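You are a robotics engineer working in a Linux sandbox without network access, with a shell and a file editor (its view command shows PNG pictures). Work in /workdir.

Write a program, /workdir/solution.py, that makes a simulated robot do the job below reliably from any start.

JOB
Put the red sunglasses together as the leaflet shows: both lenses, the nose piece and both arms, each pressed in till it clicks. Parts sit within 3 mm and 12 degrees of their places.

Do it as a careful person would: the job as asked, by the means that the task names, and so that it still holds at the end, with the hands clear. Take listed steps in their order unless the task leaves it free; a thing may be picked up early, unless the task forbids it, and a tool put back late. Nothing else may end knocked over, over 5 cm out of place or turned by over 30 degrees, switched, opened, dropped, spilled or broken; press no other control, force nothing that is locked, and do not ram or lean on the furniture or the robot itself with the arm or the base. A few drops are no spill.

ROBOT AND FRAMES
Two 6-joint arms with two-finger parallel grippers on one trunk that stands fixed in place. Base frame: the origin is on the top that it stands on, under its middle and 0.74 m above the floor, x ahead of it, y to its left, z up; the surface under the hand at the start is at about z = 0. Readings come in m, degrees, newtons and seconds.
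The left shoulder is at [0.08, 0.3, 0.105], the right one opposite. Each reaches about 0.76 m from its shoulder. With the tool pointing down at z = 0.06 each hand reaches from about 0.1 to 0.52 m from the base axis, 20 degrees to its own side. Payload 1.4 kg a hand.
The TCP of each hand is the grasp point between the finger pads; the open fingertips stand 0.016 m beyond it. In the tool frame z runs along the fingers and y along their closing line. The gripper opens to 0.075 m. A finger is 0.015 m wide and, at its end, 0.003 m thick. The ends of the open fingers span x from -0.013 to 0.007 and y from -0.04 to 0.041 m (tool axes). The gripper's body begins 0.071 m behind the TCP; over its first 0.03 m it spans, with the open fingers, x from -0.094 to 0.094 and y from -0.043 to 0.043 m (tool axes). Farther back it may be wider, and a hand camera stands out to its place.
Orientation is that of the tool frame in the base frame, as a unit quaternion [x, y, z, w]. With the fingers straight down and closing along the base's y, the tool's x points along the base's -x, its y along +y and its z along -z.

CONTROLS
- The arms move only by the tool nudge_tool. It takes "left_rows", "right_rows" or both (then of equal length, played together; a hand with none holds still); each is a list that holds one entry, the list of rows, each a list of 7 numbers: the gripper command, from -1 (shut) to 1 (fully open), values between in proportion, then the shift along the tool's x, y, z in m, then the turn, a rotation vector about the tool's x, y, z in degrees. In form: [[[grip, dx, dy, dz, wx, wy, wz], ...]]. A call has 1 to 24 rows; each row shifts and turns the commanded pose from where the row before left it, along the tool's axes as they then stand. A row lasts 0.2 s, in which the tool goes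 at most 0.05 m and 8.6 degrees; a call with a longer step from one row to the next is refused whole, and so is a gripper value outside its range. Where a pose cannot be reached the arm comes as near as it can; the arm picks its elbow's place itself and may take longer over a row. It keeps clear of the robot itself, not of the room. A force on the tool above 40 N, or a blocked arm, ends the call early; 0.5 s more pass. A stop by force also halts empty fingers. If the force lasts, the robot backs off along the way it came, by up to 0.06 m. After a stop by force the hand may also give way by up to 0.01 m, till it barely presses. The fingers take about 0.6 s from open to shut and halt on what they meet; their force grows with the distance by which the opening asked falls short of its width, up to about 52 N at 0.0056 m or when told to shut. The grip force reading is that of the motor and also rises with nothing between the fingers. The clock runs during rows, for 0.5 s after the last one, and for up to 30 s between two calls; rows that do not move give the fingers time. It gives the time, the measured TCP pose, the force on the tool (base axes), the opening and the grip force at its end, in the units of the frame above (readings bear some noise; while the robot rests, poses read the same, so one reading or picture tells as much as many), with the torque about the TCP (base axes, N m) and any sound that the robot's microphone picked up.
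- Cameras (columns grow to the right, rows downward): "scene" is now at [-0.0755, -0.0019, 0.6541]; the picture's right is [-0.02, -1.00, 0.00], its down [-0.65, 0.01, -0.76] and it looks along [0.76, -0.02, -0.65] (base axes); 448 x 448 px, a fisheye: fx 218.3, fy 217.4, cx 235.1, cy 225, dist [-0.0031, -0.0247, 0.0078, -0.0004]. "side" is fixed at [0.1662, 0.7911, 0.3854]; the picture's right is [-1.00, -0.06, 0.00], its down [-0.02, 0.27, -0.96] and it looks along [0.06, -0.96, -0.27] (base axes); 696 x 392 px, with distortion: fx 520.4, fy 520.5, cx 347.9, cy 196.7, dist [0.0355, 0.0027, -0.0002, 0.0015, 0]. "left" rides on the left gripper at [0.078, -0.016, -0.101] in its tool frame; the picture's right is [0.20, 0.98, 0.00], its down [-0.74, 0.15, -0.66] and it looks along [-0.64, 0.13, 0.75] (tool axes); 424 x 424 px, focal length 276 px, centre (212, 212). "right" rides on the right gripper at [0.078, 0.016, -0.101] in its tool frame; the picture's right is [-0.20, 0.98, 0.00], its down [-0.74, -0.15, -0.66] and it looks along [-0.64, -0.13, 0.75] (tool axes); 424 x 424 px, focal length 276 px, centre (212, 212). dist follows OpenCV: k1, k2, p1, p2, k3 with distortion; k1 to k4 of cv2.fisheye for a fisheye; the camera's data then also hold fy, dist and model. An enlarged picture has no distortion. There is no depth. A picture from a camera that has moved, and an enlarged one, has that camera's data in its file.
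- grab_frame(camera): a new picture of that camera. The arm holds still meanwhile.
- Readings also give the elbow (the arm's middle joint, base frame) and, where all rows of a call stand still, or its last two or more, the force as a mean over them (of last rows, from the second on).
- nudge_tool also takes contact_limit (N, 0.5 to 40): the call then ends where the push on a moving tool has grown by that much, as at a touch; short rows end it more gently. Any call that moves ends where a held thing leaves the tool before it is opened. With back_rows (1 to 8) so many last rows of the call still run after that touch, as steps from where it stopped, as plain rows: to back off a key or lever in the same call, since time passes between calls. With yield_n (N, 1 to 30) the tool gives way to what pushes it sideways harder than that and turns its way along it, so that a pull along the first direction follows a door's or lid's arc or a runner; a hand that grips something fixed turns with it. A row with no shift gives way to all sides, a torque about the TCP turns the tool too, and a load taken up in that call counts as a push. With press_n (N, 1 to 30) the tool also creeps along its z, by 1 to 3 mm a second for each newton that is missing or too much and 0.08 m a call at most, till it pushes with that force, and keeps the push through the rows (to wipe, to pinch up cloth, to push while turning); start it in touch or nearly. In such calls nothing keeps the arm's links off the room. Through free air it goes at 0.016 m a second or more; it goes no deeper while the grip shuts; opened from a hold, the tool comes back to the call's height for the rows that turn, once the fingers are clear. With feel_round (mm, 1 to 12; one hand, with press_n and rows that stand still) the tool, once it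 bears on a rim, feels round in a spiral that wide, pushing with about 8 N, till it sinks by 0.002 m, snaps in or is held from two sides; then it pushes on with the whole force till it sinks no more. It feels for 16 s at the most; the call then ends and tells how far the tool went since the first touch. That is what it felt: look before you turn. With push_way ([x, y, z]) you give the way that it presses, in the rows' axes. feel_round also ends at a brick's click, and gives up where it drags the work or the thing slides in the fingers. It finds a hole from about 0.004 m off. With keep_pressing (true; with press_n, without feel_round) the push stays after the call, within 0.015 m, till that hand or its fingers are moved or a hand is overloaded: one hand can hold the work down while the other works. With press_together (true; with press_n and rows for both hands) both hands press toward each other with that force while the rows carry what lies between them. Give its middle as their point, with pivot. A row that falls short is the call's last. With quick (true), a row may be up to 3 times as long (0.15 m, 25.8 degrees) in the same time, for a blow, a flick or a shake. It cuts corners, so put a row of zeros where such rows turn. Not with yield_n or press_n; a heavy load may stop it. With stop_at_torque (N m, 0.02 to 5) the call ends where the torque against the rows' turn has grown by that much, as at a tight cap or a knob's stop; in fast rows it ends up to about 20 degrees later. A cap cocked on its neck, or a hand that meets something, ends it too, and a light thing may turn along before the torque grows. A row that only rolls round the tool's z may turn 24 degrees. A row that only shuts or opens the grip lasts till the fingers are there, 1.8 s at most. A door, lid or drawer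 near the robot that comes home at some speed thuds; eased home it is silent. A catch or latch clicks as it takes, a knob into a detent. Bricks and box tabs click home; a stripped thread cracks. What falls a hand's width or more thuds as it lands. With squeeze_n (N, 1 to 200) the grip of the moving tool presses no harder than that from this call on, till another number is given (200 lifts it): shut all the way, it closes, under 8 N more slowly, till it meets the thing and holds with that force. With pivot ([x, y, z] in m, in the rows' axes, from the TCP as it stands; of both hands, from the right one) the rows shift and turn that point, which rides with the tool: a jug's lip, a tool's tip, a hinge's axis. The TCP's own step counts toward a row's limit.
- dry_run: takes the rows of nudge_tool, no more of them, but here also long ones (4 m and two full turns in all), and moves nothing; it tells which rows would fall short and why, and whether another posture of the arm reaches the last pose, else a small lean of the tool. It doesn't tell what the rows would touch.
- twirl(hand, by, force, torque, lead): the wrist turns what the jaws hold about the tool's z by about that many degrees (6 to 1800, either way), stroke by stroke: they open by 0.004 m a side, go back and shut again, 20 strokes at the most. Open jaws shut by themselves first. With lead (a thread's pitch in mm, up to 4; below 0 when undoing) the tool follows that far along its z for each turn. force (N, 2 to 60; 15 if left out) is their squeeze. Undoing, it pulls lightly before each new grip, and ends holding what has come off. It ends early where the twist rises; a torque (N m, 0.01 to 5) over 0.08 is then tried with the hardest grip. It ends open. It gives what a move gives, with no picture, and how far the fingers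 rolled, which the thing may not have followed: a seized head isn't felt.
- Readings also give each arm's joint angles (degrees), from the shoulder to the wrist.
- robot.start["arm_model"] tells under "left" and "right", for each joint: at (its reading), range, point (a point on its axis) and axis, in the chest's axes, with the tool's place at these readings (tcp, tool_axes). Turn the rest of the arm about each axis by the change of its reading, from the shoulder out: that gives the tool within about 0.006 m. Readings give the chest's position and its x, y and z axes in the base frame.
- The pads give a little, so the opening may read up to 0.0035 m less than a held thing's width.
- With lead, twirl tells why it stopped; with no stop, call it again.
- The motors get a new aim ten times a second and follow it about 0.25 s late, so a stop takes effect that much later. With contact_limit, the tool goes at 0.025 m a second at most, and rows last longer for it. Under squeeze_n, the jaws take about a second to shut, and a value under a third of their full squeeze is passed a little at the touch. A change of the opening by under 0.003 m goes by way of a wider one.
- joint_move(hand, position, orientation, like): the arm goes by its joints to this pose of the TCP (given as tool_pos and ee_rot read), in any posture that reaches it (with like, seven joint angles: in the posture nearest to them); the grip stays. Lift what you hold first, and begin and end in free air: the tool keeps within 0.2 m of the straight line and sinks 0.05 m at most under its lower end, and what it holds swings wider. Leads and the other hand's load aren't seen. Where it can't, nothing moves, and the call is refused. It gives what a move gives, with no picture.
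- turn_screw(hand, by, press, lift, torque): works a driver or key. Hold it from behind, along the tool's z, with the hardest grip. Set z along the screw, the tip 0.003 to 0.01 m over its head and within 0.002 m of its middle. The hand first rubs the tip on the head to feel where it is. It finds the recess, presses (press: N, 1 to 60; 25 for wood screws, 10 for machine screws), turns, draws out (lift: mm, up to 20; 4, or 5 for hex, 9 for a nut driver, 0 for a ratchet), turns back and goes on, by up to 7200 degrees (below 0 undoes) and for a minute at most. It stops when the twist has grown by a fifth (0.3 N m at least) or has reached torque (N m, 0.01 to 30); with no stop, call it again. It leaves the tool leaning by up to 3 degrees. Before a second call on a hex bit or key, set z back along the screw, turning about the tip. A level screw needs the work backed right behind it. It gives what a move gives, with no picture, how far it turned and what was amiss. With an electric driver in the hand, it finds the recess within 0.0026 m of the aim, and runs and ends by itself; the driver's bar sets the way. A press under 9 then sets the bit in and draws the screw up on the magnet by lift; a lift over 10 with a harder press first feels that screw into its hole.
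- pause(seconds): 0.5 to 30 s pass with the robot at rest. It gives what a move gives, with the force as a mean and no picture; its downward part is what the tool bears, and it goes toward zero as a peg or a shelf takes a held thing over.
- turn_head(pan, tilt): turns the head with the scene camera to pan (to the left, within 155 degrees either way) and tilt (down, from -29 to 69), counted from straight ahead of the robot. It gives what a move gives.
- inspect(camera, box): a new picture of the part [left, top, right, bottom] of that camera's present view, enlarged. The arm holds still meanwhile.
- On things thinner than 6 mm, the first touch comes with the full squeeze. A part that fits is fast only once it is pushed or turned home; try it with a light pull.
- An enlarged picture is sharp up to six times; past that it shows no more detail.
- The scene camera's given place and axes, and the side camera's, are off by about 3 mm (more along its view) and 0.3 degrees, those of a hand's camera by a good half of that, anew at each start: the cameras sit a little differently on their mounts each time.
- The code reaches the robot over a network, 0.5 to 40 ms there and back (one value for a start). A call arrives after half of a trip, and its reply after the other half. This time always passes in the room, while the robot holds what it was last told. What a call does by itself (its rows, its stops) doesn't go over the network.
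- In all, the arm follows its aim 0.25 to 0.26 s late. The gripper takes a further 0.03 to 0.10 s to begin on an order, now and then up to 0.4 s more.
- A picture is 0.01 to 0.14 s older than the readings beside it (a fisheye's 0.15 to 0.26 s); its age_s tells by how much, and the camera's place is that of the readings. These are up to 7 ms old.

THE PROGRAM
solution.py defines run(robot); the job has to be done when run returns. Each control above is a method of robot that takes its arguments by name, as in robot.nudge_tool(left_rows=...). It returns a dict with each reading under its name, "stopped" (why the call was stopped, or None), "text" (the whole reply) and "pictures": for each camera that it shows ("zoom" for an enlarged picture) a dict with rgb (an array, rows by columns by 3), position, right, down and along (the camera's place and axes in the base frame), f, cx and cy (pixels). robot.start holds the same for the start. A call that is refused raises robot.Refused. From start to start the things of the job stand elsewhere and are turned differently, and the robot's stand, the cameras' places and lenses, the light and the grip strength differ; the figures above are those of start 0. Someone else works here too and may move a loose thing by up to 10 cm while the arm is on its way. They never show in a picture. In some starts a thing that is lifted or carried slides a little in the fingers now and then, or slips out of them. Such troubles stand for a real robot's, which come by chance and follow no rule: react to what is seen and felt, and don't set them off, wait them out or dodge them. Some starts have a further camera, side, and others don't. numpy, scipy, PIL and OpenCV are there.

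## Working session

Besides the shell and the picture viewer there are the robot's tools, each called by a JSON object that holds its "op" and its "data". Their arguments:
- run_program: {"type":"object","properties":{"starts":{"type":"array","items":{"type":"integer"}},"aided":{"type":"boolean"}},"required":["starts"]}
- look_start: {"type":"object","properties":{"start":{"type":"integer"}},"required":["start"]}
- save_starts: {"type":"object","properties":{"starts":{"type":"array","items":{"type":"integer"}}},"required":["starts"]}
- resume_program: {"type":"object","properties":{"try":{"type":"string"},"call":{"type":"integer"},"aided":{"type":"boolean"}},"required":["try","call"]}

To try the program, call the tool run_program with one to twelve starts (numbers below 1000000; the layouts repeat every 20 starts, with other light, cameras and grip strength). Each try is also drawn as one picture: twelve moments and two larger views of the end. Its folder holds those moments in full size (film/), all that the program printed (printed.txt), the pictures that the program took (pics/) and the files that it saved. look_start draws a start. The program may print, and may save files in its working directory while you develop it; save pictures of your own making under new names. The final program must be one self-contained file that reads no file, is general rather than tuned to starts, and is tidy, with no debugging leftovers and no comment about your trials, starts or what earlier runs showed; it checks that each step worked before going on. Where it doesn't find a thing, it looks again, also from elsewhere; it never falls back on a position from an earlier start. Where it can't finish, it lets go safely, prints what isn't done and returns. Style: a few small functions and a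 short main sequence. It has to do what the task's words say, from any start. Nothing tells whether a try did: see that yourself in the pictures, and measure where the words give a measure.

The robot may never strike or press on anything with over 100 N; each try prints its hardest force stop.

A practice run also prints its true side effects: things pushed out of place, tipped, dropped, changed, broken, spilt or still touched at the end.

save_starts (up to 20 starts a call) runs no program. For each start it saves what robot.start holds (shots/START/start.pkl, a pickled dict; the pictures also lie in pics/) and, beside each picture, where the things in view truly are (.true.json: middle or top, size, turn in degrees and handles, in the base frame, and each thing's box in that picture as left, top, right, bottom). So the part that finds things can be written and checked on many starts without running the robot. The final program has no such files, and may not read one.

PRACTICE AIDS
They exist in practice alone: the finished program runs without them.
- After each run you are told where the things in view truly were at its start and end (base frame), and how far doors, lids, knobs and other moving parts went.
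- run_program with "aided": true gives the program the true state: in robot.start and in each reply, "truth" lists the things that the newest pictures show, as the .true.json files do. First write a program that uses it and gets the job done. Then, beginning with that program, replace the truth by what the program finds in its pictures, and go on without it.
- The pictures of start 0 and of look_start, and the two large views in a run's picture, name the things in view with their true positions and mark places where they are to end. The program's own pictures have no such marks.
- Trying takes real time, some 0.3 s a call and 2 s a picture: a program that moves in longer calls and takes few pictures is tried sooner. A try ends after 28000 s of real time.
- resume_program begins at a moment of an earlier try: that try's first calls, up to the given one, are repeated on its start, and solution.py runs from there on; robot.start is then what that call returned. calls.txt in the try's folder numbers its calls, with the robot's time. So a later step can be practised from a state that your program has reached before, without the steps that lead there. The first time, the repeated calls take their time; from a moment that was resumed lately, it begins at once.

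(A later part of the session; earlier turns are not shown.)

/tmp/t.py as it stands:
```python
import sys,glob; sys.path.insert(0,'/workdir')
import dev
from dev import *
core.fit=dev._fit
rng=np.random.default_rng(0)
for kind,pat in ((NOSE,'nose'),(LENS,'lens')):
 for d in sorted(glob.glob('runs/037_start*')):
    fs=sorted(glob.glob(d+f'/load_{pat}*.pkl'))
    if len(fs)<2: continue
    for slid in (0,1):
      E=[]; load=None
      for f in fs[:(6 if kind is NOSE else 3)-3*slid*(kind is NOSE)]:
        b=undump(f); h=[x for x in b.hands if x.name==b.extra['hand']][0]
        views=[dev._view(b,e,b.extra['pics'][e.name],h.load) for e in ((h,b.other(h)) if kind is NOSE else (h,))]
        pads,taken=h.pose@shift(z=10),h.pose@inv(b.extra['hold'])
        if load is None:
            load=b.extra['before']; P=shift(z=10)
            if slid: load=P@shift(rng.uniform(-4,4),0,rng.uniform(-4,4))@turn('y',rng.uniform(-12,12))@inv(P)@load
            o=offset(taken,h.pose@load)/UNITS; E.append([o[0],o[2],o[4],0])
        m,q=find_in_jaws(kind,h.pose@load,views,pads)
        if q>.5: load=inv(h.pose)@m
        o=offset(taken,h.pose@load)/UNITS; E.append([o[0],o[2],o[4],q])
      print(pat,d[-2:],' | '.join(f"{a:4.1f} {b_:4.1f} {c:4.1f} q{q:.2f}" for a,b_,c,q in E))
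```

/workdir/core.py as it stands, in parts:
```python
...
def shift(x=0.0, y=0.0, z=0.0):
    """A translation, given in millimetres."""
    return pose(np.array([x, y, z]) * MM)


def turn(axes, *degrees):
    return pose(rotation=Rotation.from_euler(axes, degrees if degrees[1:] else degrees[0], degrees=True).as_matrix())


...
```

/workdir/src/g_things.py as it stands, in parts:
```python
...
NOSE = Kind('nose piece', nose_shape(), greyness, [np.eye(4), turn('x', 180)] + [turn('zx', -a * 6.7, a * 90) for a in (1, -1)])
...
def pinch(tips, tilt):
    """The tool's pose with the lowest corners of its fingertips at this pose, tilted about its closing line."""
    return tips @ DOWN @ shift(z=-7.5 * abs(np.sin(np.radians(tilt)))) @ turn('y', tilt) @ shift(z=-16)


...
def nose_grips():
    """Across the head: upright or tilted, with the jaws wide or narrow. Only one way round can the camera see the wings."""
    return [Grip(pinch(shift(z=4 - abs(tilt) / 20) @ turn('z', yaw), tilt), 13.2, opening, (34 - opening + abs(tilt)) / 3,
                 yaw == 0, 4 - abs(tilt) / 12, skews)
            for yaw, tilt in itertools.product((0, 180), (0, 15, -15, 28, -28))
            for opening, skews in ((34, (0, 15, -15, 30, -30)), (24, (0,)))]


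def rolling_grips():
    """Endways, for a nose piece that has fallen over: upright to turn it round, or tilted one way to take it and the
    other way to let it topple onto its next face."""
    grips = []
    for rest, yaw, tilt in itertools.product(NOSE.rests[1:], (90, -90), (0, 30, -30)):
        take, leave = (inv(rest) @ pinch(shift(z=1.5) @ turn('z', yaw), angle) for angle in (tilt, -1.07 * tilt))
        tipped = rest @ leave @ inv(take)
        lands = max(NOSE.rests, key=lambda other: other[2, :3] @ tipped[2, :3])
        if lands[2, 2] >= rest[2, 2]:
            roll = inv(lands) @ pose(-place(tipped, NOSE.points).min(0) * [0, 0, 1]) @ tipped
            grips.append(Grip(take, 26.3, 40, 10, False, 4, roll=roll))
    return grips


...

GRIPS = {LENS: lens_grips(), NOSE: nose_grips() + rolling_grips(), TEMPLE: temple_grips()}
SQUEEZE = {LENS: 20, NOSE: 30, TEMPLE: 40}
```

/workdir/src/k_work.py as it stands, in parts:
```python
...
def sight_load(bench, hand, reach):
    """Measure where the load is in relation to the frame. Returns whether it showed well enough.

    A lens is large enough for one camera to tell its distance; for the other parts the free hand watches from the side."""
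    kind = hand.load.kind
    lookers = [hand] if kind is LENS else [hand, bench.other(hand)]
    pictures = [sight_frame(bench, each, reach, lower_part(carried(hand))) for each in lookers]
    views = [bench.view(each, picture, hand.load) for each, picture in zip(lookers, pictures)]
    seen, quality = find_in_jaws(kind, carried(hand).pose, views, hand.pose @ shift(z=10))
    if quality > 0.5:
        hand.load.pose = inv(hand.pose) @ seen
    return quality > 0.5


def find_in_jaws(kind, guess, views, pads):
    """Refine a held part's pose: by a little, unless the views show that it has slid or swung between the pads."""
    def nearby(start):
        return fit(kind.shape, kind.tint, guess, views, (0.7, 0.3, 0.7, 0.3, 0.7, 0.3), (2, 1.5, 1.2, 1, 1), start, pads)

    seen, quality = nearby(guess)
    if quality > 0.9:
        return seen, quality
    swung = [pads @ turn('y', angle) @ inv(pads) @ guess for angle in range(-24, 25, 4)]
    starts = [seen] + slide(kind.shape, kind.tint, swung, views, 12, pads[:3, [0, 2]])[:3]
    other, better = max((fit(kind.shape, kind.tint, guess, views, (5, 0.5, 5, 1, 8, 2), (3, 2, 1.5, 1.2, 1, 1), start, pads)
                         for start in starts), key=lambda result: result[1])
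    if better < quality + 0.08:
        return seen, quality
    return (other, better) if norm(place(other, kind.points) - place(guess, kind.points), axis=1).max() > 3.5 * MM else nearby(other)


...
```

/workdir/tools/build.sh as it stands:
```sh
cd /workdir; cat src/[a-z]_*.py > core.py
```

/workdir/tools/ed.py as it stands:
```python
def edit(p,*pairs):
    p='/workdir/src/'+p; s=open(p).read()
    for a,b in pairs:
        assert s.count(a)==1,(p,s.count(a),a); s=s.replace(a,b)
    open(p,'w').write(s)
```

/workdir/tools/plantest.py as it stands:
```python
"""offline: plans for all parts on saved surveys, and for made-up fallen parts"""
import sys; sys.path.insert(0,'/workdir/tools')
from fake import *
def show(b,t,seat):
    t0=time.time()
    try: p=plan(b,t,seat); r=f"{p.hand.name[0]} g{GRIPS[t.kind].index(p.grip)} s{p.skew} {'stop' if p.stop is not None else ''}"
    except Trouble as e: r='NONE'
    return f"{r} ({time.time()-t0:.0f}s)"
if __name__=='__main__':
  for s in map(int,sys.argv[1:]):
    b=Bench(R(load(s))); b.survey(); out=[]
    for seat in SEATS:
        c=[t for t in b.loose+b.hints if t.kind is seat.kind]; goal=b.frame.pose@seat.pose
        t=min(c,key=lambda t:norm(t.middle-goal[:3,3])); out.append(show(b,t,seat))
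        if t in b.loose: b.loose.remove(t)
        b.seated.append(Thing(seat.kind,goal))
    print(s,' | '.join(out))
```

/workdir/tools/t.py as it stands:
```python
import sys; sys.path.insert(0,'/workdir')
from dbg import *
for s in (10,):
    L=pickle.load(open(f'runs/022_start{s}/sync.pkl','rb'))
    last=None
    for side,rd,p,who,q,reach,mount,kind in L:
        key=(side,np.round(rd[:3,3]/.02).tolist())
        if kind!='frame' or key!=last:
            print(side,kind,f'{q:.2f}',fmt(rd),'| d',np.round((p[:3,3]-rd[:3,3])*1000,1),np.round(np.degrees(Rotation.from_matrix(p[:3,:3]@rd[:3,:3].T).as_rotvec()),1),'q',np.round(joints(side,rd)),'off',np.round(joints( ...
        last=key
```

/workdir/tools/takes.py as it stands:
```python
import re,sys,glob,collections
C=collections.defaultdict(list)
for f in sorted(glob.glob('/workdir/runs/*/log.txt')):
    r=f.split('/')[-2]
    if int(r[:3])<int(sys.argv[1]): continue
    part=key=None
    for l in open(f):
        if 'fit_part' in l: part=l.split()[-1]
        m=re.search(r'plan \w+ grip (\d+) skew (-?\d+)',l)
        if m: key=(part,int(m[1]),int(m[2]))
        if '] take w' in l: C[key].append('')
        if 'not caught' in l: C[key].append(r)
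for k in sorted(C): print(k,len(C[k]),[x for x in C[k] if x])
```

```bash
cd /workdir && grep -n "def sight_load" -A32 src_037/k_work.py; grep -n "def line_up" -A16 src_037/k_work.py
```

```text
47:def sight_load(bench, hand, reach, enough):
48-    """Measure where the load is in relation to the frame. Returns whether it showed well enough.
49-
50-    A lens is large enough for one camera to tell its distance; for the other parts the free hand watches from the side."""
51-    kind = hand.load.kind
52-    lookers = [hand] if kind is LENS else [hand, bench.other(hand)]
53-    pictures = [sight_frame(bench, each, reach, lower_part(carried(hand))) for each in lookers]
54-    views = [bench.view(each, picture, hand.load) for each, picture in zip(lookers, pictures)]
55-    pads, taken = hand.pose @ shift(z=10), hand.pose @ inv(hand.hold.pose)
56-    seen, quality = fit(kind.shape, kind.tint, carried(hand).pose, views, (0.7, 0.3, 0.7, 0.3, 0.7, 0.3), (2, 1.5, 1, 0.7, 0.5, 0.5), axes=pads)
57-    if quality < 0.9:
58-        swung = [pads @ turn('y', angle) @ inv(pads) @ taken for angle in range(-24, 25, 4)]
59-        for start in [seen] + slide(kind.shape, kind.tint, swung, views, 12, pads[:3, [0, 2]])[:3]:
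60-            other = fit(kind.shape, kind.tint, taken, views, (5, 0.5, 5, 1, 8, 2), (3, 2, 1.5, 1, 0.7, 0.5, 0.5), start, pads)
61-            seen, quality = other if other[1] > quality + 0.05 else (seen, quality)
62-    if quality > enough:
63-        hand.load.pose = inv(hand.pose) @ seen
64-    return quality > enough
65-
66-
67-def lower_part(thing):
68-    points = thing.points
69-    return points[points[:, 2] < points[:, 2].min() + 55 * MM]
70-
71-
72-def look_closely(bench, hand, points):
73-    """Add to the loose parts those that the hand's camera shows round the points."""
74-    if norm(points.mean(0) - bench.frame.middle) < 0.1:
75-        sight_frame(bench, hand, 15)
76-    bench.gather(bench.view(hand, hand.look(points, 20)), close=True)
77-
78-
79-def search(bench, kind):
172:def line_up(bench, hand, seat):
173-    """Measure the load well over its seat, then bring it just short of it."""
174-    goal = target = bench.frame.pose @ seat.pose @ shift(z=seat.entry + 1.5)
175-    if not sight_load(bench, hand, 15, 0.55):
176-        raise Trouble(f'the {seat.name} is not to be seen in the hand')
177-    for attempt in range(12):
178-        come_down(hand, target @ inv(hand.load.pose))
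179-        sight_load(bench, hand, 4, 0.75)
180-        error = offset(goal, carried(hand).pose) / UNITS
181-        if norm(error[:2]) < seat.play * (0.45 + 0.05 * attempt) and abs(error[2]) < 1.4 and norm(error[3:]) < 2:
182-            return
183-        target = goal @ shift(*error[:3] * (0.4 if norm(error[:3]) < 2.5 else 0))
184-    raise Trouble(f'the {seat.name} could not be lined up')
185-
186-
187-def clicks(hand, force):
188-    hand.press(force)
```

```bash
cd /workdir && sh tools/build.sh; time python3 /tmp/t.py 2>&1 | grep nose; nproc
```

```text
nose 61  1.5  0.4 -0.2 q0.00 |  0.9  1.2  0.2 q0.57 |  0.8  1.9  0.4 q0.76 |  0.7  1.8  0.5 q0.69 |  0.6  1.6  0.7 q0.77 |  0.2  1.8  0.8 q0.76 |  0.2  1.8  0.8 q0.75
nose 61  2.2  2.7 -11.2 q0.00 |  0.2  2.2 -1.7 q0.76 |  0.7  2.4 -1.5 q0.67 |  1.0  2.3 -1.4 q0.69
nose 62  0.1 -0.6  0.1 q0.00 |  0.1 -0.6  0.1 q0.40 |  0.2  0.2  0.3 q0.66 |  0.3  0.7  0.4 q0.79 |  0.3  0.8  0.6 q0.80
nose 62  2.1 -3.0 10.0 q0.00 |  2.1 -3.0 10.0 q0.45 | -0.2  0.4  3.0 q0.79 |  0.0  0.3  3.0 q0.82
nose 64  0.2 -0.2  0.1 q0.00 |  0.5 -0.4  0.1 q0.54 | -1.0  1.6  4.1 q0.85 | -1.1  1.1  3.9 q0.69
nose 64 -0.8 -2.0  1.1 q0.00 | -0.6  0.5  8.1 q0.69 | -1.3  0.6  7.9 q0.65 | -1.3  0.1  7.7 q0.56
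nose 68  1.1  0.1 -0.2 q0.00 |  1.1  1.1 -0.0 q0.64 |  0.6  0.9  0.1 q0.51 |  0.6  0.9  0.1 q0.37
nose 68 -0.3 -2.0 -12.1 q0.00 |  3.3  2.0 -3.2 q0.74 |  3.3  2.0 -3.2 q0.49 |  3.3  2.0 -3.2 q0.43
nose 69 -0.6  0.3  0.1 q0.00 | -0.9  0.9  0.3 q0.82 | -1.4  0.9  0.4 q0.72 | -1.6  0.9  0.5 q0.65 | -1.7  0.7  0.6 q0.72 | -1.6  0.8  0.7 q0.75 | -1.7  0.8  0.8 q0.63
nose 69 -4.4  4.1  5.6 q0.00 | -1.0  0.9  0.5 q0.84 | -1.5  0.8  0.7 q0.73 | -1.7  0.8  0.7 q0.64
nose 72  0.6 -0.2 -0.0 q0.00 |  0.8  0.5  0.1 q0.62 |  1.4  0.3  0.4 q0.79 |  1.3  0.3  0.5 q0.68 |  1.2  0.2  0.6 q0.80 |  1.3  0.3  0.7 q0.80 |  1.4  0.3  0.9 q0.79
nose 72  3.0 -3.1  1.0 q0.00 |  2.9  0.4  1.5 q0.78 |  1.6  0.1  1.7 q0.79 |  1.3  0.0  1.8 q0.68
nose 75  0.5 -1.1 -0.1 q0.00 |  1.4 -0.6 -0.0 q0.69 |  1.0 -0.6  0.1 q0.68 |  0.5 -0.5  0.3 q0.70 |  0.6 -0.7  0.4 q0.68
nose 75  4.3 -0.2 -11.4 q0.00 |  1.4 -0.5  0.2 q0.79 |  0.9 -0.6  0.4 q0.67 |  0.6 -0.6  0.6 q0.70
2
real	0m23.487s
user	0m23.365s
sys	0m0.208s
```

```bash
cd /workdir && cat tools/ed.py && python3 - <<'E'
import sys; sys.path.insert(0,'tools')
from ed import edit
edit('k_work.py',
("hand.pose @ shift(z=10))\n    if quality > 0.5:","hand.pose @ shift(z=10), 1 + (reach > 5))\n    if quality > 0.5:"),
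("def find_in_jaws(kind, guess, views, pads):\n    \"\"\"Refine a held part's pose: by a little, unless the views show that it has slid or swung between the pads.\"\"\"",
 "def find_in_jaws(kind, guess, views, pads, slack):\n    \"\"\"Refine a held part's pose: by a little, unless the views show that it has slid or swung between the pads.\n\n    slack: by how many millimetres the views may disagree.\"\"\""),
("(2, 1.5, 1.2, 1, 1), start, pads)\n\n    seen","np.linspace(slack + 1, slack, 5), start, pads)\n\n    seen"),
("(3, 2, 1.5, 1.2, 1, 1), start, pads)\n                         for","np.linspace(slack + 2, slack, 6), start, pads)\n                         for"),
)
E
sh tools/build.sh; sed -i 's/views,pads)$/views,pads,1+(b.extra["reach"]>5))/' /tmp/t.py; python3 /tmp/t.py
```

```text
def edit(p,*pairs):
    p='/workdir/src/'+p; s=open(p).read()
    for a,b in pairs:
        assert s.count(a)==1,(p,s.count(a),a); s=s.replace(a,b)
    open(p,'w').write(s)
nose 61  1.5  0.4 -0.2 q0.00 |  1.3  0.9  0.0 q0.68 |  1.0  1.9  0.4 q0.74 |  0.8  1.8  0.5 q0.70 |  0.6  1.6  0.6 q0.77 |  0.3  1.9  0.7 q0.74 |  0.2  1.9  0.8 q0.74
nose 61  2.2  2.7 -11.2 q0.00 |  1.9  2.9 -11.1 q0.57 |  0.8  1.8  0.9 q0.77 |  0.6  1.6  1.0 q0.72
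nose 62  0.1 -0.6  0.1 q0.00 |  0.6 -0.1  0.2 q0.60 |  0.2  0.6  0.4 q0.76 |  0.3  0.9  0.5 q0.79 |  0.3  0.9  0.6 q0.78
nose 62  2.1 -3.0 10.0 q0.00 |  1.6 -2.5 10.2 q0.63 | -0.2  0.4  3.2 q0.79 | -0.0  0.3  3.2 q0.79
nose 64  0.2 -0.2  0.1 q0.00 |  0.5 -0.4  0.0 q0.68 | -1.1  1.6  4.2 q0.84 | -1.1  1.1  4.0 q0.71
nose 64 -0.8 -2.0  1.1 q0.00 | -0.5  0.8  6.8 q0.85 | -1.2  0.9  6.7 q0.74 | -1.3  0.5  6.4 q0.60
nose 68  1.1  0.1 -0.2 q0.00 |  1.3  0.8 -0.0 q0.67 |  0.7  0.8  0.1 q0.52 |  0.7  0.8  0.1 q0.38
nose 68 -0.3 -2.0 -12.1 q0.00 |  2.8  2.4 -5.0 q0.76 |  2.8  2.4 -5.0 q0.47 |  2.8  2.4 -5.0 q0.45
nose 69 -0.6  0.3  0.1 q0.00 | -0.9  0.7  0.3 q0.85 | -1.4  0.9  0.4 q0.73 | -1.6  0.8  0.5 q0.65 | -1.7  0.7  0.6 q0.72 | -1.6  0.8  0.7 q0.74 | -1.7  0.8  0.9 q0.64
nose 69 -4.4  4.1  5.6 q0.00 | -1.3  0.7  1.6 q0.87 | -1.7  0.6  1.7 q0.74 | -1.9  0.6  1.8 q0.68
nose 72  0.6 -0.2 -0.0 q0.00 |  1.0  0.4  0.1 q0.80 |  1.4  0.3  0.3 q0.79 |  1.4  0.3  0.4 q0.66 |  1.2  0.1  0.5 q0.80 |  1.3  0.3  0.6 q0.79 |  1.4  0.3  0.8 q0.79
nose 72  3.0 -3.1  1.0 q0.00 |  2.7  0.2  1.8 q0.83 |  1.6  0.0  2.0 q0.79 |  1.3 -0.0  2.0 q0.69
nose 75  0.5 -1.1 -0.1 q0.00 |  0.8 -0.7 -0.0 q0.85 |  0.7 -0.6  0.2 q0.70 |  0.5 -0.6  0.4 q0.70 |  0.6 -0.7  0.4 q0.68
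nose 75  4.3 -0.2 -11.4 q0.00 |  1.4 -0.5 -0.1 q0.82 |  0.9 -0.6  0.1 q0.66 |  0.6 -0.6  0.3 q0.70
lens 61 -0.3 -0.7  0.0 q0.00 | -0.2 -0.7 -0.0 q0.97 | -0.0 -0.7  0.0 q0.79 |  0.1 -0.7  0.0 q0.81
lens 61 -0.3 -2.1  0.0 q0.00 | -0.1 -0.4 -0.0 q0.98 | -0.0 -0.4 -0.0 q0.78 |  0.1 -0.5 -0.0 q0.82
lens 62  0.1 -0.7  0.1 q0.00 |  0.1 -0.6  0.1 q0.94 |  0.3 -0.4  0.1 q0.83 | -0.1 -0.1 -0.7 q0.83
lens 62  0.1  0.4  0.1 q0.00 |  0.1  0.1  0.1 q0.95 |  0.2  0.2  0.1 q0.82 | -0.1  0.4  0.0 q0.92
lens 63 -0.9  1.0 -0.0 q0.00 | -0.7  1.0 -0.0 q0.91 | -0.2  1.3 -0.0 q0.81 |  0.1  1.3  0.0 q0.91
lens 63 -0.9 -0.6 -0.0 q0.00 | -0.6  2.6  0.0 q0.96 | -0.4  2.8  0.0 q0.80 | -0.3  2.7  0.1 q0.91
lens 64  1.1 -0.2 -0.3 q0.00 |  0.9 -0.0 -0.3 q0.88 |  0.5 -0.1 -0.2 q0.75 |  0.4 -0.1 -0.2 q0.77
lens 64  1.1  0.9 -0.3 q0.00 |  0.7 -1.8 -0.0 q0.94 |  0.5 -1.6  0.0 q0.85 |  0.4 -1.5  0.0 q0.81
lens 65  0.6  0.0 -0.0 q0.00 |  0.5  0.1 -0.0 q0.94 |  0.3  0.1 -0.0 q0.81 |  0.1 -0.2 -0.0 q0.87
lens 65  0.6 -0.1 -0.0 q0.00 |  0.5 -0.1  0.0 q0.84 |  0.5 -0.2  0.0 q0.61 |  0.4 -2.3 -0.1 q0.89
lens 68  0.3  0.1 -0.2 q0.00 |  0.3  0.4 -0.2 q0.94 |  0.2  0.8 -0.2 q0.94 |  0.1  0.8 -0.2 q0.87
lens 68  0.3 -2.8 -0.2 q0.00 |  0.3  0.2 -0.2 q0.95 |  0.2  0.5 -0.2 q0.94 |  0.1  0.5 -0.2 q0.88
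lens 69 -0.2  0.3  0.1 q0.00 | -0.1  0.6  0.1 q0.93 |  0.1  1.0  0.1 q0.88 |  0.2  1.0  0.1 q0.84
lens 69 -0.2 -0.2  0.1 q0.00 | -0.0 -0.6  0.1 q0.95 |  0.3 -0.8  0.1 q0.87 |  0.5 -0.7  0.1 q0.82
lens 72  0.4  0.4 -0.2 q0.00 |  0.4  0.4 -0.2 q0.97 |  0.3  0.5 -0.1 q0.89 |  0.3  0.4 -0.1 q0.88
lens 72  0.4  1.7 -0.2 q0.00 |  0.4  1.3 -0.2 q0.93 |  0.3  0.7 -0.1 q0.89 |  0.3  0.4 -0.1 q0.89
lens 73  0.2  0.3 -0.1 q0.00 |  0.1  0.4 -0.0 q0.98 |  0.2  0.4 -0.0 q0.82 |  0.2  0.4 -0.0 q0.85
lens 73  0.2  2.5 -0.1 q0.00 | -0.1  1.3  0.1 q0.99 | -0.1  1.3  0.1 q0.78 | -0.0  1.2  0.2 q0.84
lens 75 -0.0  0.0 -0.2 q0.00 |  0.1  0.5 -0.2 q0.94 |  0.2  0.9 -0.2 q0.82 | -0.1  0.6  1.4 q0.91
lens 75 -0.0 -2.6 -0.2 q0.00 |  0.2  1.0 -0.4 q0.96 |  0.3  1.1 -0.4 q0.83 | -0.2  0.8  2.2 q0.90
```

```bash
cd /workdir && python3 - <<'E'
import sys; sys.path.insert(0,'tools')
from ed import edit
edit('g_things.py',
("((34, (0, 15, -15, 30, -30)), (24, (0,)))","((34, (0, 12, -12)), (24, (0,)))"),
('''def rolling_grips():
    """Endways, for a nose piece that has fallen over: upright to turn it round, or tilted one way to take it and the
    other way to let it topple onto its next face."""
    grips = []
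    for rest, yaw, tilt in itertools.product(NOSE.rests[1:], (90, -90), (0, 30, -30)):
        take, leave = (inv(rest) @ pinch(shift(z=1.5) @ turn('z', yaw), angle) for angle in (tilt, -1.07 * tilt))
''','''def endways_grips():
    """Along the nose piece: to move it as it lies or, tilted one way to take it and the other way to leave it, to let
    it topple onto its next face."""
    grips = []
    for rest, yaw, tilts in itertools.product(NOSE.rests, (90, -90), ((0, 0), (20, 20), (-20, -20), (30, -32), (-30, 32))):
        take, leave = (inv(rest) @ pinch(shift(z=1.5) @ turn('z', yaw), tilt) for tilt in tilts)
'''),
("nose_grips() + rolling_grips()","nose_grips() + endways_grips()"),
)
E
sh tools/build.sh; cat tools/fake.py; (python3 tools/plantest.py 0 1 2 3 4 5 6 7 8 9 > /tmp/p1.txt 2>&1 &  python3 tools/plantest.py 10 11 12 13 14 15 16 17 18 19 > /tmp/p2.txt 2>&1; wait); cat /tmp/p1.txt /tmp/p2.txt; python3 tools/takes.py 25
```

```text
import sys; sys.path.insert(0,'/workdir'); sys.path.insert(0,'/workdir/tools')
from dbg import *
import glob,time
class R:
    def __init__(s,d): s.d=d; s.k=0; s.start=dict(d['start'],pictures=pickle.load(open(f"shots/{d['n']}/start.pkl",'rb'))['pictures'])
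    def turn_head(s,**k): return s.start
    def grab_frame(s,camera): return {'pictures':{'scene':s.d['whole']}}
    def inspect(s,camera,box): s.k+=1; return {'pictures':{'zoom':s.d['tiles'][(s.k-1)%6]}}
def load(s):
    d=pickle.load(open(glob.glob(f'runs/01[78]_start{s}/survey.pkl')[0],'rb')); d['n']=s; return d
def sheet(ims,cols,out='view/a.png'):
    h=max(i.shape[0] for i in ims); w=max(i.shape[1] for i in ims); ims=[np.pad(i,((0,h-i.shape[0]),(0,w-i.shape[1]),(0,0))) for i in ims]
    ims+=[np.zeros_like(ims[0])]*(-len(ims)%cols)
    cv2.imwrite(out,np.vstack([np.hstack(ims[i:i+cols]) for i in range(0,len(ims),cols)])[...,::-1])
def put(h,m,width=None):
    h.reply=dict(h.reply,**{h.name+'_tool_pos':m[:3,3],h.name+'_ee_rot':Rotation.from_matrix(m[:3,:3]).as_quat()})
    if width: h.reply[h.name+'_width']=width*MM
0 l g1 s0  (0s) | r g0 s0  (0s) | r g2 s-12  (0s) | l g0 s0  (0s) | r g0 s0  (0s)
1 l g1 s0  (0s) | r g0 s0  (0s) | r g10 s0 stop (5s) | l g0 s0  (0s) | r g0 s0  (0s)
2 l g1 s180  (0s) | r g0 s0  (0s) | r g0 s12  (0s) | l g0 s0  (0s) | r g0 s0  (0s)
3 l g1 s0  (0s) | r g0 s0  (0s) | l g3 s0  (0s) | l g0 s0  (0s) | r g1 s0  (0s)
4 l g1 s180  (0s) | r g0 s0  (0s) | r g0 s0  (0s) | l g0 s0  (0s) | r g1 s0  (0s)
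5 l g1 s0  (0s) | r g0 s0  (0s) | l g0 s0  (0s) | l g0 s0  (0s) | r g0 s0  (0s)
6 l g1 s0  (0s) | r g0 s0  (0s) | l g0 s0  (0s) | l g0 s0  (0s) | r g0 s0  (0s)
7 l g1 s0  (0s) | r g0 s0  (0s) | r g0 s0  (0s) | l g0 s0  (0s) | r g1 s0  (0s)
8 l g1 s0  (0s) | r g0 s0  (0s) | l g0 s0  (0s) | l g0 s0  (0s) | r g0 s0  (0s)
9 l g1 s0  (0s) | r g0 s0  (0s) | NONE (0s) | l g0 s0  (0s) | r g0 s0  (0s)
10 l g1 s0  (0s) | r g0 s0  (0s) | r g20 s0 stop (5s) | l g0 s0  (0s) | r g1 s0  (0s)
11 l g1 s0  (0s) | r g0 s0  (0s) | l g46 s0 stop (9s) | l g0 s0  (0s) | r g0 s0  (0s)
12 l g1 s0  (0s) | r g0 s0  (0s) | r g0 s0  (0s) | l g1 s0  (0s) | r g0 s0  (0s)
13 l g1 s0  (0s) | r g0 s180  (0s) | l g0 s0  (0s) | l g0 s0  (0s) | r g0 s0  (0s)
14 l g1 s180  (0s) | r g0 s180  (0s) | l g0 s0  (0s) | l g0 s0  (0s) | r g0 s0  (0s)
15 l g1 s0  (0s) | r g0 s0  (0s) | l g0 s0  (0s) | l g0 s0  (0s) | r g1 s0  (0s)
16 l g1 s0  (0s) | r g0 s0  (0s) | l g6 s0 stop (4s) | l g0 s0  (0s) | r g0 s0  (0s)
17 l g1 s0  (0s) | r g0 s0  (0s) | r g8 s0  (0s) | l g1 s0  (0s) | r g0 s0  (0s)
18 l g1 s0  (0s) | r g0 s0  (0s) | l g8 s0  (0s) | l g0 s0  (0s) | r g0 s0  (0s)
19 l g1 s0  (0s) | r g0 s0  (0s) | r g0 s0  (0s) | l g0 s0  (0s) | r g0 s0  (0s)
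('arm', 0, 0) 41 []
('arm', 1, 0) 29 []
('lens', 0, 0) 55 []
('lens', 0, 160) 1 ['032_start85']
('lens', 0, 180) 11 ['032_start83', '032_start85']
('lens', 0, 200) 1 ['032_start85']
('lens', 1, -20) 1 ['032_start85']
('lens', 1, 0) 92 ['032_start83', '032_start85']
('lens', 1, 20) 1 ['032_start85']
('lens', 1, 180) 4 []
('lens', 1, 200) 2 ['032_start69', '032_start85']
('lens', 2, 180) 1 ['032_start83']
('lens', 3, -20) 1 ['032_start64']
('lens', 3, 0) 6 ['032_start64', '032_start67']
('lens', 3, 20) 1 []
('lens', 3, 160) 3 []
('lens', 3, 180) 1 []
('lens', 7, 0) 2 []
('piece', 0, -30) 6 []
('piece', 0, 0) 40 []
('piece', 0, 15) 7 []
('piece', 0, 30) 2 ['034_start63', '037_start63']
('piece', 1, 0) 4 []
('piece', 2, 15) 1 []
('piece', 3, 0) 1 []
('piece', 4, -30) 1 ['030_start71']
('piece', 5, 0) 2 ['037_start73']
('piece', 6, 0) 1 []
('piece', 7, 0) 1 []
('piece', 8, 0) 1 []
('piece', 10, -30) 1 []
('piece', 20, 0) 1 []
('piece', 21, 0) 1 []
('piece', 26, 0) 1 []
('piece', 27, 0) 1 []
('piece', 30, 0) 1 []
('piece', 33, 0) 1 []
```

```bash
cd /workdir && grep -h "!!" runs/03[0-9]_start*/log.txt | grep -v "heard" | cut -c1-330 | head -20
```

```text
[44] !! nudge_tool stopped in row 5 (left hand): the held thing left the tool; the commanded pose is now the measured one [] [2.3, -5.1, 1.0] [-0.2, 0.3, -0.1]
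[46] !! nudge_tool left the tool [] [-0.6, 0.9, -1.0] [0.1, -0.9, 0.5]
[46] !! nudge_tool left the tool [] [-0.5, -0.6, 0.0] [0.2, -0.1, -0.5]
[98] !! nudge_tool left the tool [] [-0.4, -0.6, 0.0] [1.7, 4.0, 0.0]
[49] !! nudge_tool left the tool [] [-0.5, 0.1, -0.6] [-0.5, 0.3, 0.5]
[113] !! nudge_tool left the tool [] [0.0, 0.6, -0.6] [-0.4, -0.6, 0.1]
[55] !! nudge_tool left the tool [] [0.1, 0.6, 0.7] [0.5, -0.1, 0.1]
[103] !! nudge_tool left the tool [] [1.3, 0.2, -0.4] [1.0, -0.5, 1.1]
[44] !! nudge_tool left the tool [] [0.6, -1.2, -0.4] [-1.7, 0.5, -1.1]
[172] !! nudge_tool stopped in row 6 (left hand): the held thing left the tool; the commanded pose is now the measured one [] [0.3, -0.9, 0.6] [0.1, -0.2, -0.3]
[58] !! nudge_tool None ["left hand out of reach, approached as far as the arm can: row 8 (row 8: the arm would meet the robot's body; short by 0.013 m and 5.0 degrees)"] [0.1, 0.2, 0.4] [0.0, 0.5, 0.1]
[59] !! nudge_tool None ["left hand out of reach, approached as far as the arm can: row 3 (row 3: the arm would meet the robot's body; short by 0.009 m and 3.0 degrees)"] [2.6, -0.8, 2.4] [-0.8, -0.6, 0.1]
[240] !! nudge_tool None ["left hand out of reach, approached as far as the arm can: row 3 (row 3: the arm would meet the robot's body; short by 0.004 m and 1.0 degrees)"] [1.1, 1.2, 2.0] [0.6, -0.1, 0.6]
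[241] !! nudge_tool None ["left hand out of reach, approached as far as the arm can: row 1 (row 1: the arm would meet the robot's body; short by 0.019 m and 2.0 degrees)"] [-0.2, 1.8, 0.8] [-0.1, 0.1, -0.1]
[242] !! nudge_tool None ["left hand out of reach, approached as far as the arm can: row 1 (row 1: the arm would meet the robot's body; short by 0.023 m and 3.0 degrees)"] [-0.4, 3.1, 0.8] [-0.8, 0.5, 0.3]
[243] !! nudge_tool None ["left hand out of reach, approached as far as the arm can: row 1 (row 1: the arm would meet the robot's body; short by 0.021 m and 3.0 degrees)"] [-0.4, 1.9, 1.4] [0.3, 0.3, 0.2]
[244] !! nudge_tool None ["left hand out of reach, approached as far as the arm can: row 1 (row 1: the arm would meet the robot's body; short by 0.021 m and 3.0 degrees)"] [0.8, 1.4, 0.7] [0.1, -0.6, 0.7]
[245] !! nudge_tool None ["left hand out of reach, approached as far as the arm can: row 1 (row 1: the arm would meet the robot's body; short by 0.021 m and 5.0 degrees)"] [0.3, 1.3, 0.7] [-0.3, 0.4, -0.2]
[170] !! nudge_tool None ["left hand out of reach, approached as far as the arm can: row 16 (row 16: the arm would meet the robot's body; short by 0.008 m and 4.0 degrees)"] [-1.5, 0.7, -2.0] [-4.0, -0.6, -1.5]
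[171] !! nudge_tool None ["left hand out of reach, approached as far as the arm can: row 1 (row 1: the arm would meet the robot's body; short by 0.014 m and 6.0 degrees)"] [-1.1, 0.6, -0.6] [-4.1, -0.3, -2.7]
```

```bash
cd /workdir && grep -c "out of reach" runs/03[0-9]_start*/log.txt | grep -v ":0"; for f in $(grep -l "out of reach" runs/03[6-9]_start*/log.txt); do echo == $f; grep -B4 -A3 "out of reach" $f | cut -c1-220 | head -24; done
```

```text
runs/032_start69/log.txt:2
runs/034_start64/log.txt:6
runs/034_start73/log.txt:16
runs/037_start62/log.txt:18
runs/037_start63/log.txt:29
runs/037_start68/log.txt:1
runs/037_start69/log.txt:2
runs/037_start73/log.txt:12
== runs/037_start62/log.txt
   046_frame r q0.62 [-0.1  -0.28  0.11] [0.  0.2 0. ]
   047_close lens q0.50 [ 175.5 -253.1   25.1] [  3.2  10.6 151.7]
   048_close lens q0.52 [ 218.9 -158.1   13.7] [16.  -1.8 -5.3]
[126 t149] look_closely nose piece [ 307.2 -318.     8. ] [ -0.    0.  -57.5]
[127] !! nudge_tool None ["right hand out of reach, approached as far as the arm can: row 3 (row 3: the arm would meet the robot's body; short by 0.006 m and 5.0 degrees)"] [0.2, -0.4, 0.3] [0.7, -2.2, 1.3]
[131 t159] go_and_watch right [ 356.2 -141.1   67.7] [-179.9   24.7 -149.9]
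[132 t159] look_closely nose piece [ 307.2 -318.     8. ] [ -0.    0.  -57.5]
[134 t165] go_and_watch right [ 137.8 -130.    43.7] [180.   25.  -29.9]
--
[191 t265] look_closely nose piece [ 307.2 -318.     8. ] [ -0.    0.  -57.5]
[193 t268] go_and_watch left [154.3  60.   58.1] [179.8  10.3  14.7]
   063_close lens q0.35 [102.3  77.6   3.2] [  0.3 -12.8   1.3]
[194 t268] look_closely nose piece [ 307.2 -318.     8. ] [ -0.    0.  -57.5]
[197] !! nudge_tool None ["left hand out of reach, approached as far as the arm can: row 1 (row 1: the arm would meet the robot's body; short by 0.006 m and 0.0 degrees)"] [-0.7, 0.3, 3.0] [-0.6, 0.3, -0.2]
[198 t276] go_and_watch left [134.1 118.9  63.3] [-179.7   24.9  134.8]
   064_close lens q0.31 [177.1  65.9  25.6] [ 2.1 13.7 55.1]
[199 t276] look_closely nose piece [ 307.2 -318.     8. ] [ -0.    0.  -57.5]
[200] !! nudge_tool None ["left hand out of reach, approached as far as the arm can: row 3 (row 3: the arm would meet the robot's body; short by 0.007 m and 7.0 degrees)"] [-0.5, -1.1, -0.1] [0.9, -0.1, 0.5]
[201] !! nudge_tool None ["left hand out of reach, approached as far as the arm can: row 1 (row 1: the arm would meet the robot's body; short by 0.003 m and 6.0 degrees)"] [-1.2, -1.7, 1.1] [-0.7, 0.1, 0.6]
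[205 t289] go_and_watch right [ 368.1 -310.    94.9] [179.7  10.1 -75. ]
[206 t289] look_closely nose piece [ 307.2 -318.     8. ] [ -0.    0.  -57.5]
[208] !! nudge_tool None ["right hand out of reach, approached as far as the arm can: row 5 (row 5: the arm would meet the robot's body; short by 0.02 m and 4.0 degrees)"] [2.9, 1.2, 0.8] [1.1, -1.5, 1.1]
[210] !! nudge_tool None ["right hand out of reach, approached as far as the arm can: row 7 (row 7: the arm would meet the robot's body; short by 0.012 m and 5.0 degrees)"] [1.9, 0.2, 0.2] [1.9, -0.3, 1.2]
[213 t307] go_and_watch left [380.7 230.3  60.2] [-179.8    9.5   60.9]
== runs/037_start63/log.txt
[171 t226] look_closely 
[172 t227] go_and_watch left [235.6 151.2  61.8] [-179.9   10.5 -134.9]
   095_close nose piece q0.54 [245.4 231.4  14.3] [88.3  6.4 18.8]
[173 t227] look_closely 
[176] !! nudge_tool None ["left hand out of reach, approached as far as the arm can: row 5 (row 5: the arm would meet the robot's body; short by 0.004 m and 6.0 degrees)"] [0.6, -1.4, 0.6] [-0.5, -0.8, 0.1]
[180 t249] go_and_watch right [ 417.3 -158.    94.5] [179.8   9.7 -74.9]
[181 t249] look_closely 
[185 t256] go_and_watch right [294.1 -87.3  77.8] [179.9  -9.7 -30.4]
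--
[193 t278] go_and_watch left [99.4 73.1 49. ] [179.8  25.   30.1]
   100_close nose piece q0.58 [54.1 48.1  8.5] [  9.9 -10.2  11.3]
   101_close nose piece q0.50 [48.1 44.7  2.9] [28.5  1.6 -6.8]
[194 t278] look_closely 
[195] !! nudge_tool None ["left hand out of reach, approached as far as the arm can: row 8 (row 8: the arm would meet the robot's body; short by 0.007 m and 5.0 degrees)"] [0.9, -1.7, 1.1] [-2.2, -0.3, 0.0]
[198 t299] go_and_watch left [340.7 319.   46.7] [ 179.6   25.  -179.4]
[199 t299] look_closely 
[201 t304] go_and_watch left [295.3 303.7  78.9] [-179.9   -9.9  -59.9]
--
[214 t336] look_closely 
[216 t347] go_and_watch right [ 253.5 -137.8   56.5] [-179.9   25.3  -60.1]
   107_close nose piece q0.39 [243.5 -96.2  16.3] [ 24.7 -15.4 -90.9]
[217 t347] look_closely 
[218] !! nudge_tool None ["right hand out of reach, approached as far as the arm can: row 9 (row 9: the arm would meet the robot's body; short by 0.006 m and 3.0 degrees)"] [-0.8, -0.2, -0.6] [0.4, 1.7, 2.3]
Setback: no nose piece is to be seen.
== runs/037_start68/log.txt
   083_thing l q0.97 [-1.19 -0.17  0.15] [ 0.1  0.2 -0.1]
   084_thing l q0.97 [-0.   -0.64 -0.09] [-0.1  0.1 -0.1]
[197 t256] take w 13.4 held [ 1.14 -0.56  0.07] [-0.2 -0.2  0.1]
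   085_frame l q0.97 [ 0.36  1.26 -0.76] [-0.3  1.1  0.5]
[202] !! nudge_tool None ["right hand out of reach, approached as far as the arm can: row 2 (row 2: the arm would meet the robot's body; short by 0.004 m and 1.0 degrees)"] [-2.5, 2.7, -0.3] [-0.8, 0.7, 2.0]
Setback: the right hand was stopped.
[202 t263] back_off 
[215] survey frame [229. -29.   8.] -0; arm [ 311. -171.   12.] 0; arm [310. 112.  12.] 1 hints []
== runs/037_start69/log.txt
   081_frame r q1.00 [-0.42 -0.26  0.51] [ 0.1  0.3 -0.2]
[114] !! nudge_tool None ['heard: snap'] [1.0, 0.8, -0.8] [1.9, 2.8, 7.5]
[114 t134] clicks 5 True heard: snap F [1.9, 2.8, 7.5] [220.8 -12.   27.8] [-180.    -0.2  -90.2]
[116 t136] fit_part  nose piece
[120] !! nudge_tool None ["left hand out of reach, approached as far as the arm can: row 21 (row 21: the arm would meet the robot's body; short by 0.014 m and 7.0 degrees)"] [0.1, 2.8, 2.5] [0.2, 0.4, -0.5]
[121] !! nudge_tool None ["left hand out of reach, approached as far as the arm can: row 1 (row 1: the arm would meet the robot's body; short by 0.011 m and 5.0 degrees)"] [0.3, 2.8, 2.8] [-0.1, -0.4, -0.1]
[125 t159] go_and_watch left [326.1 264.5  50.2] [-179.9   24.4   90.2]
   083_close nose piece q1.00 [343.9 189.7   8.1] [  0.6  -0.1 -64.6]
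[126 t159] look_closely nose piece [343.9 189.7   8.1] [  0.6  -0.1 -64.6]
== runs/037_start73/log.txt
Setback: the nose piece is not where it was.
[178 t228] back_off 
[189] survey frame [270. -33.   8.] -0; arm [ 349. -174.   12.] -0; arm [350. 107.  12.] 0 hints [('nose piece', array([  59., -379.,    7.])), ('nose piece', array([ 243., -183.,   15.]))]
[189 t236] fit_part  nose piece
[190] !! nudge_tool None ["right hand out of reach, approached as far as the arm can: row 22 (row 22: the arm would meet the robot's body; short by 0.013 m and 7.0 degrees)"] [-1.5, 0.1, -0.2] [0.1, -1.3, 1.9]
[191] !! nudge_tool None ["right hand out of reach, approached as far as the arm can: row 1 (row 1: the arm would meet the robot's body; short by 0.01 m and 6.0 degrees)"] [-0.6, -0.2, -0.5] [0.2, -1.8, 1.3]
[194 t255] go_and_watch right [ 213.  -250.8   52.3] [ 179.5   25.1 -105.3]
   093_close nose piece q0.39 [ 227.8 -195.3   15.7] [   4.1  -21.5 -118.5]
[195 t255] look_closely 
--
Setback: the nose piece was not caught.
[233 t327] back_off 
[245] survey frame [270. -33.   8.] -0; arm [ 349. -174.   12.] -0; arm [350. 107.  12.] 0 hints [('nose piece', array([  59., -374.,    7.])), ('nose piece', array([155., 329.,   7.]))]
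[245 t336] fit_part  nose piece
[246] !! nudge_tool None ["left hand out of reach, approached as far as the arm can: row 14 (row 14: the arm would meet the robot's body; short by 0.006 m and 2.0 degrees)"] [3.0, -1.0, 2.6] [-0.8, 0.0, -0.2]
[247] !! nudge_tool None ["left hand out of reach, approached as far as the arm can: row 1 (row 1: the arm would meet the robot's body; short by 0.008 m and 3.0 degrees)"] [3.1, -1.5, 2.8] [-1.2, 0.1, -0.4]
[250 t352] go_and_watch right [414.5 -92.7  63. ] [-179.8   10.   -74.9]
[251 t352] look_closely 
[252 t355] go_and_watch right [313.3 -70.4  60.4] [179.7  10.4 -30.1]
--
Setback: the nose piece is not where it was.
[260 t365] back_off 
[271] survey frame [270. -33.   8.] -0; arm [ 349. -174.   12.] -0; arm [350. 107.  12.] 0 hints [('nose piece', array([  59., -380.,    7.])), ('nose piece', array([ 243., -183.,   15.]))]
[271 t372] fit_part  nose piece
```

```bash
cd /workdir && ls runs/037_start62 | grep -v jpg | head -20; sed -n 125,129p runs/037_start62/calls.txt | cut -c1-400; ls runs/037_start62/pics | head -5
```

```text
calls.txt
film
film.png
load_lens_017.pkl
load_lens_023.pkl
load_lens_168.pkl
load_lens_174.pkl
load_lens_180.pkl
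load_lens_186.pkl
load_lens_192.pkl
load_lens_198.pkl
load_nose_222.pkl
load_nose_229.pkl
load_nose_236.pkl
load_nose_243.pkl
log.txt
pics
printed.txt
solution.py
sync.pkl
125 148.7 s inspect
126 148.9 s inspect
127 153.1 s nudge_tool
128 155.8 s nudge_tool
129 156.5 s nudge_tool
000_left.json
000_left.png
000_right.json
000_right.png
000_scene.json
```

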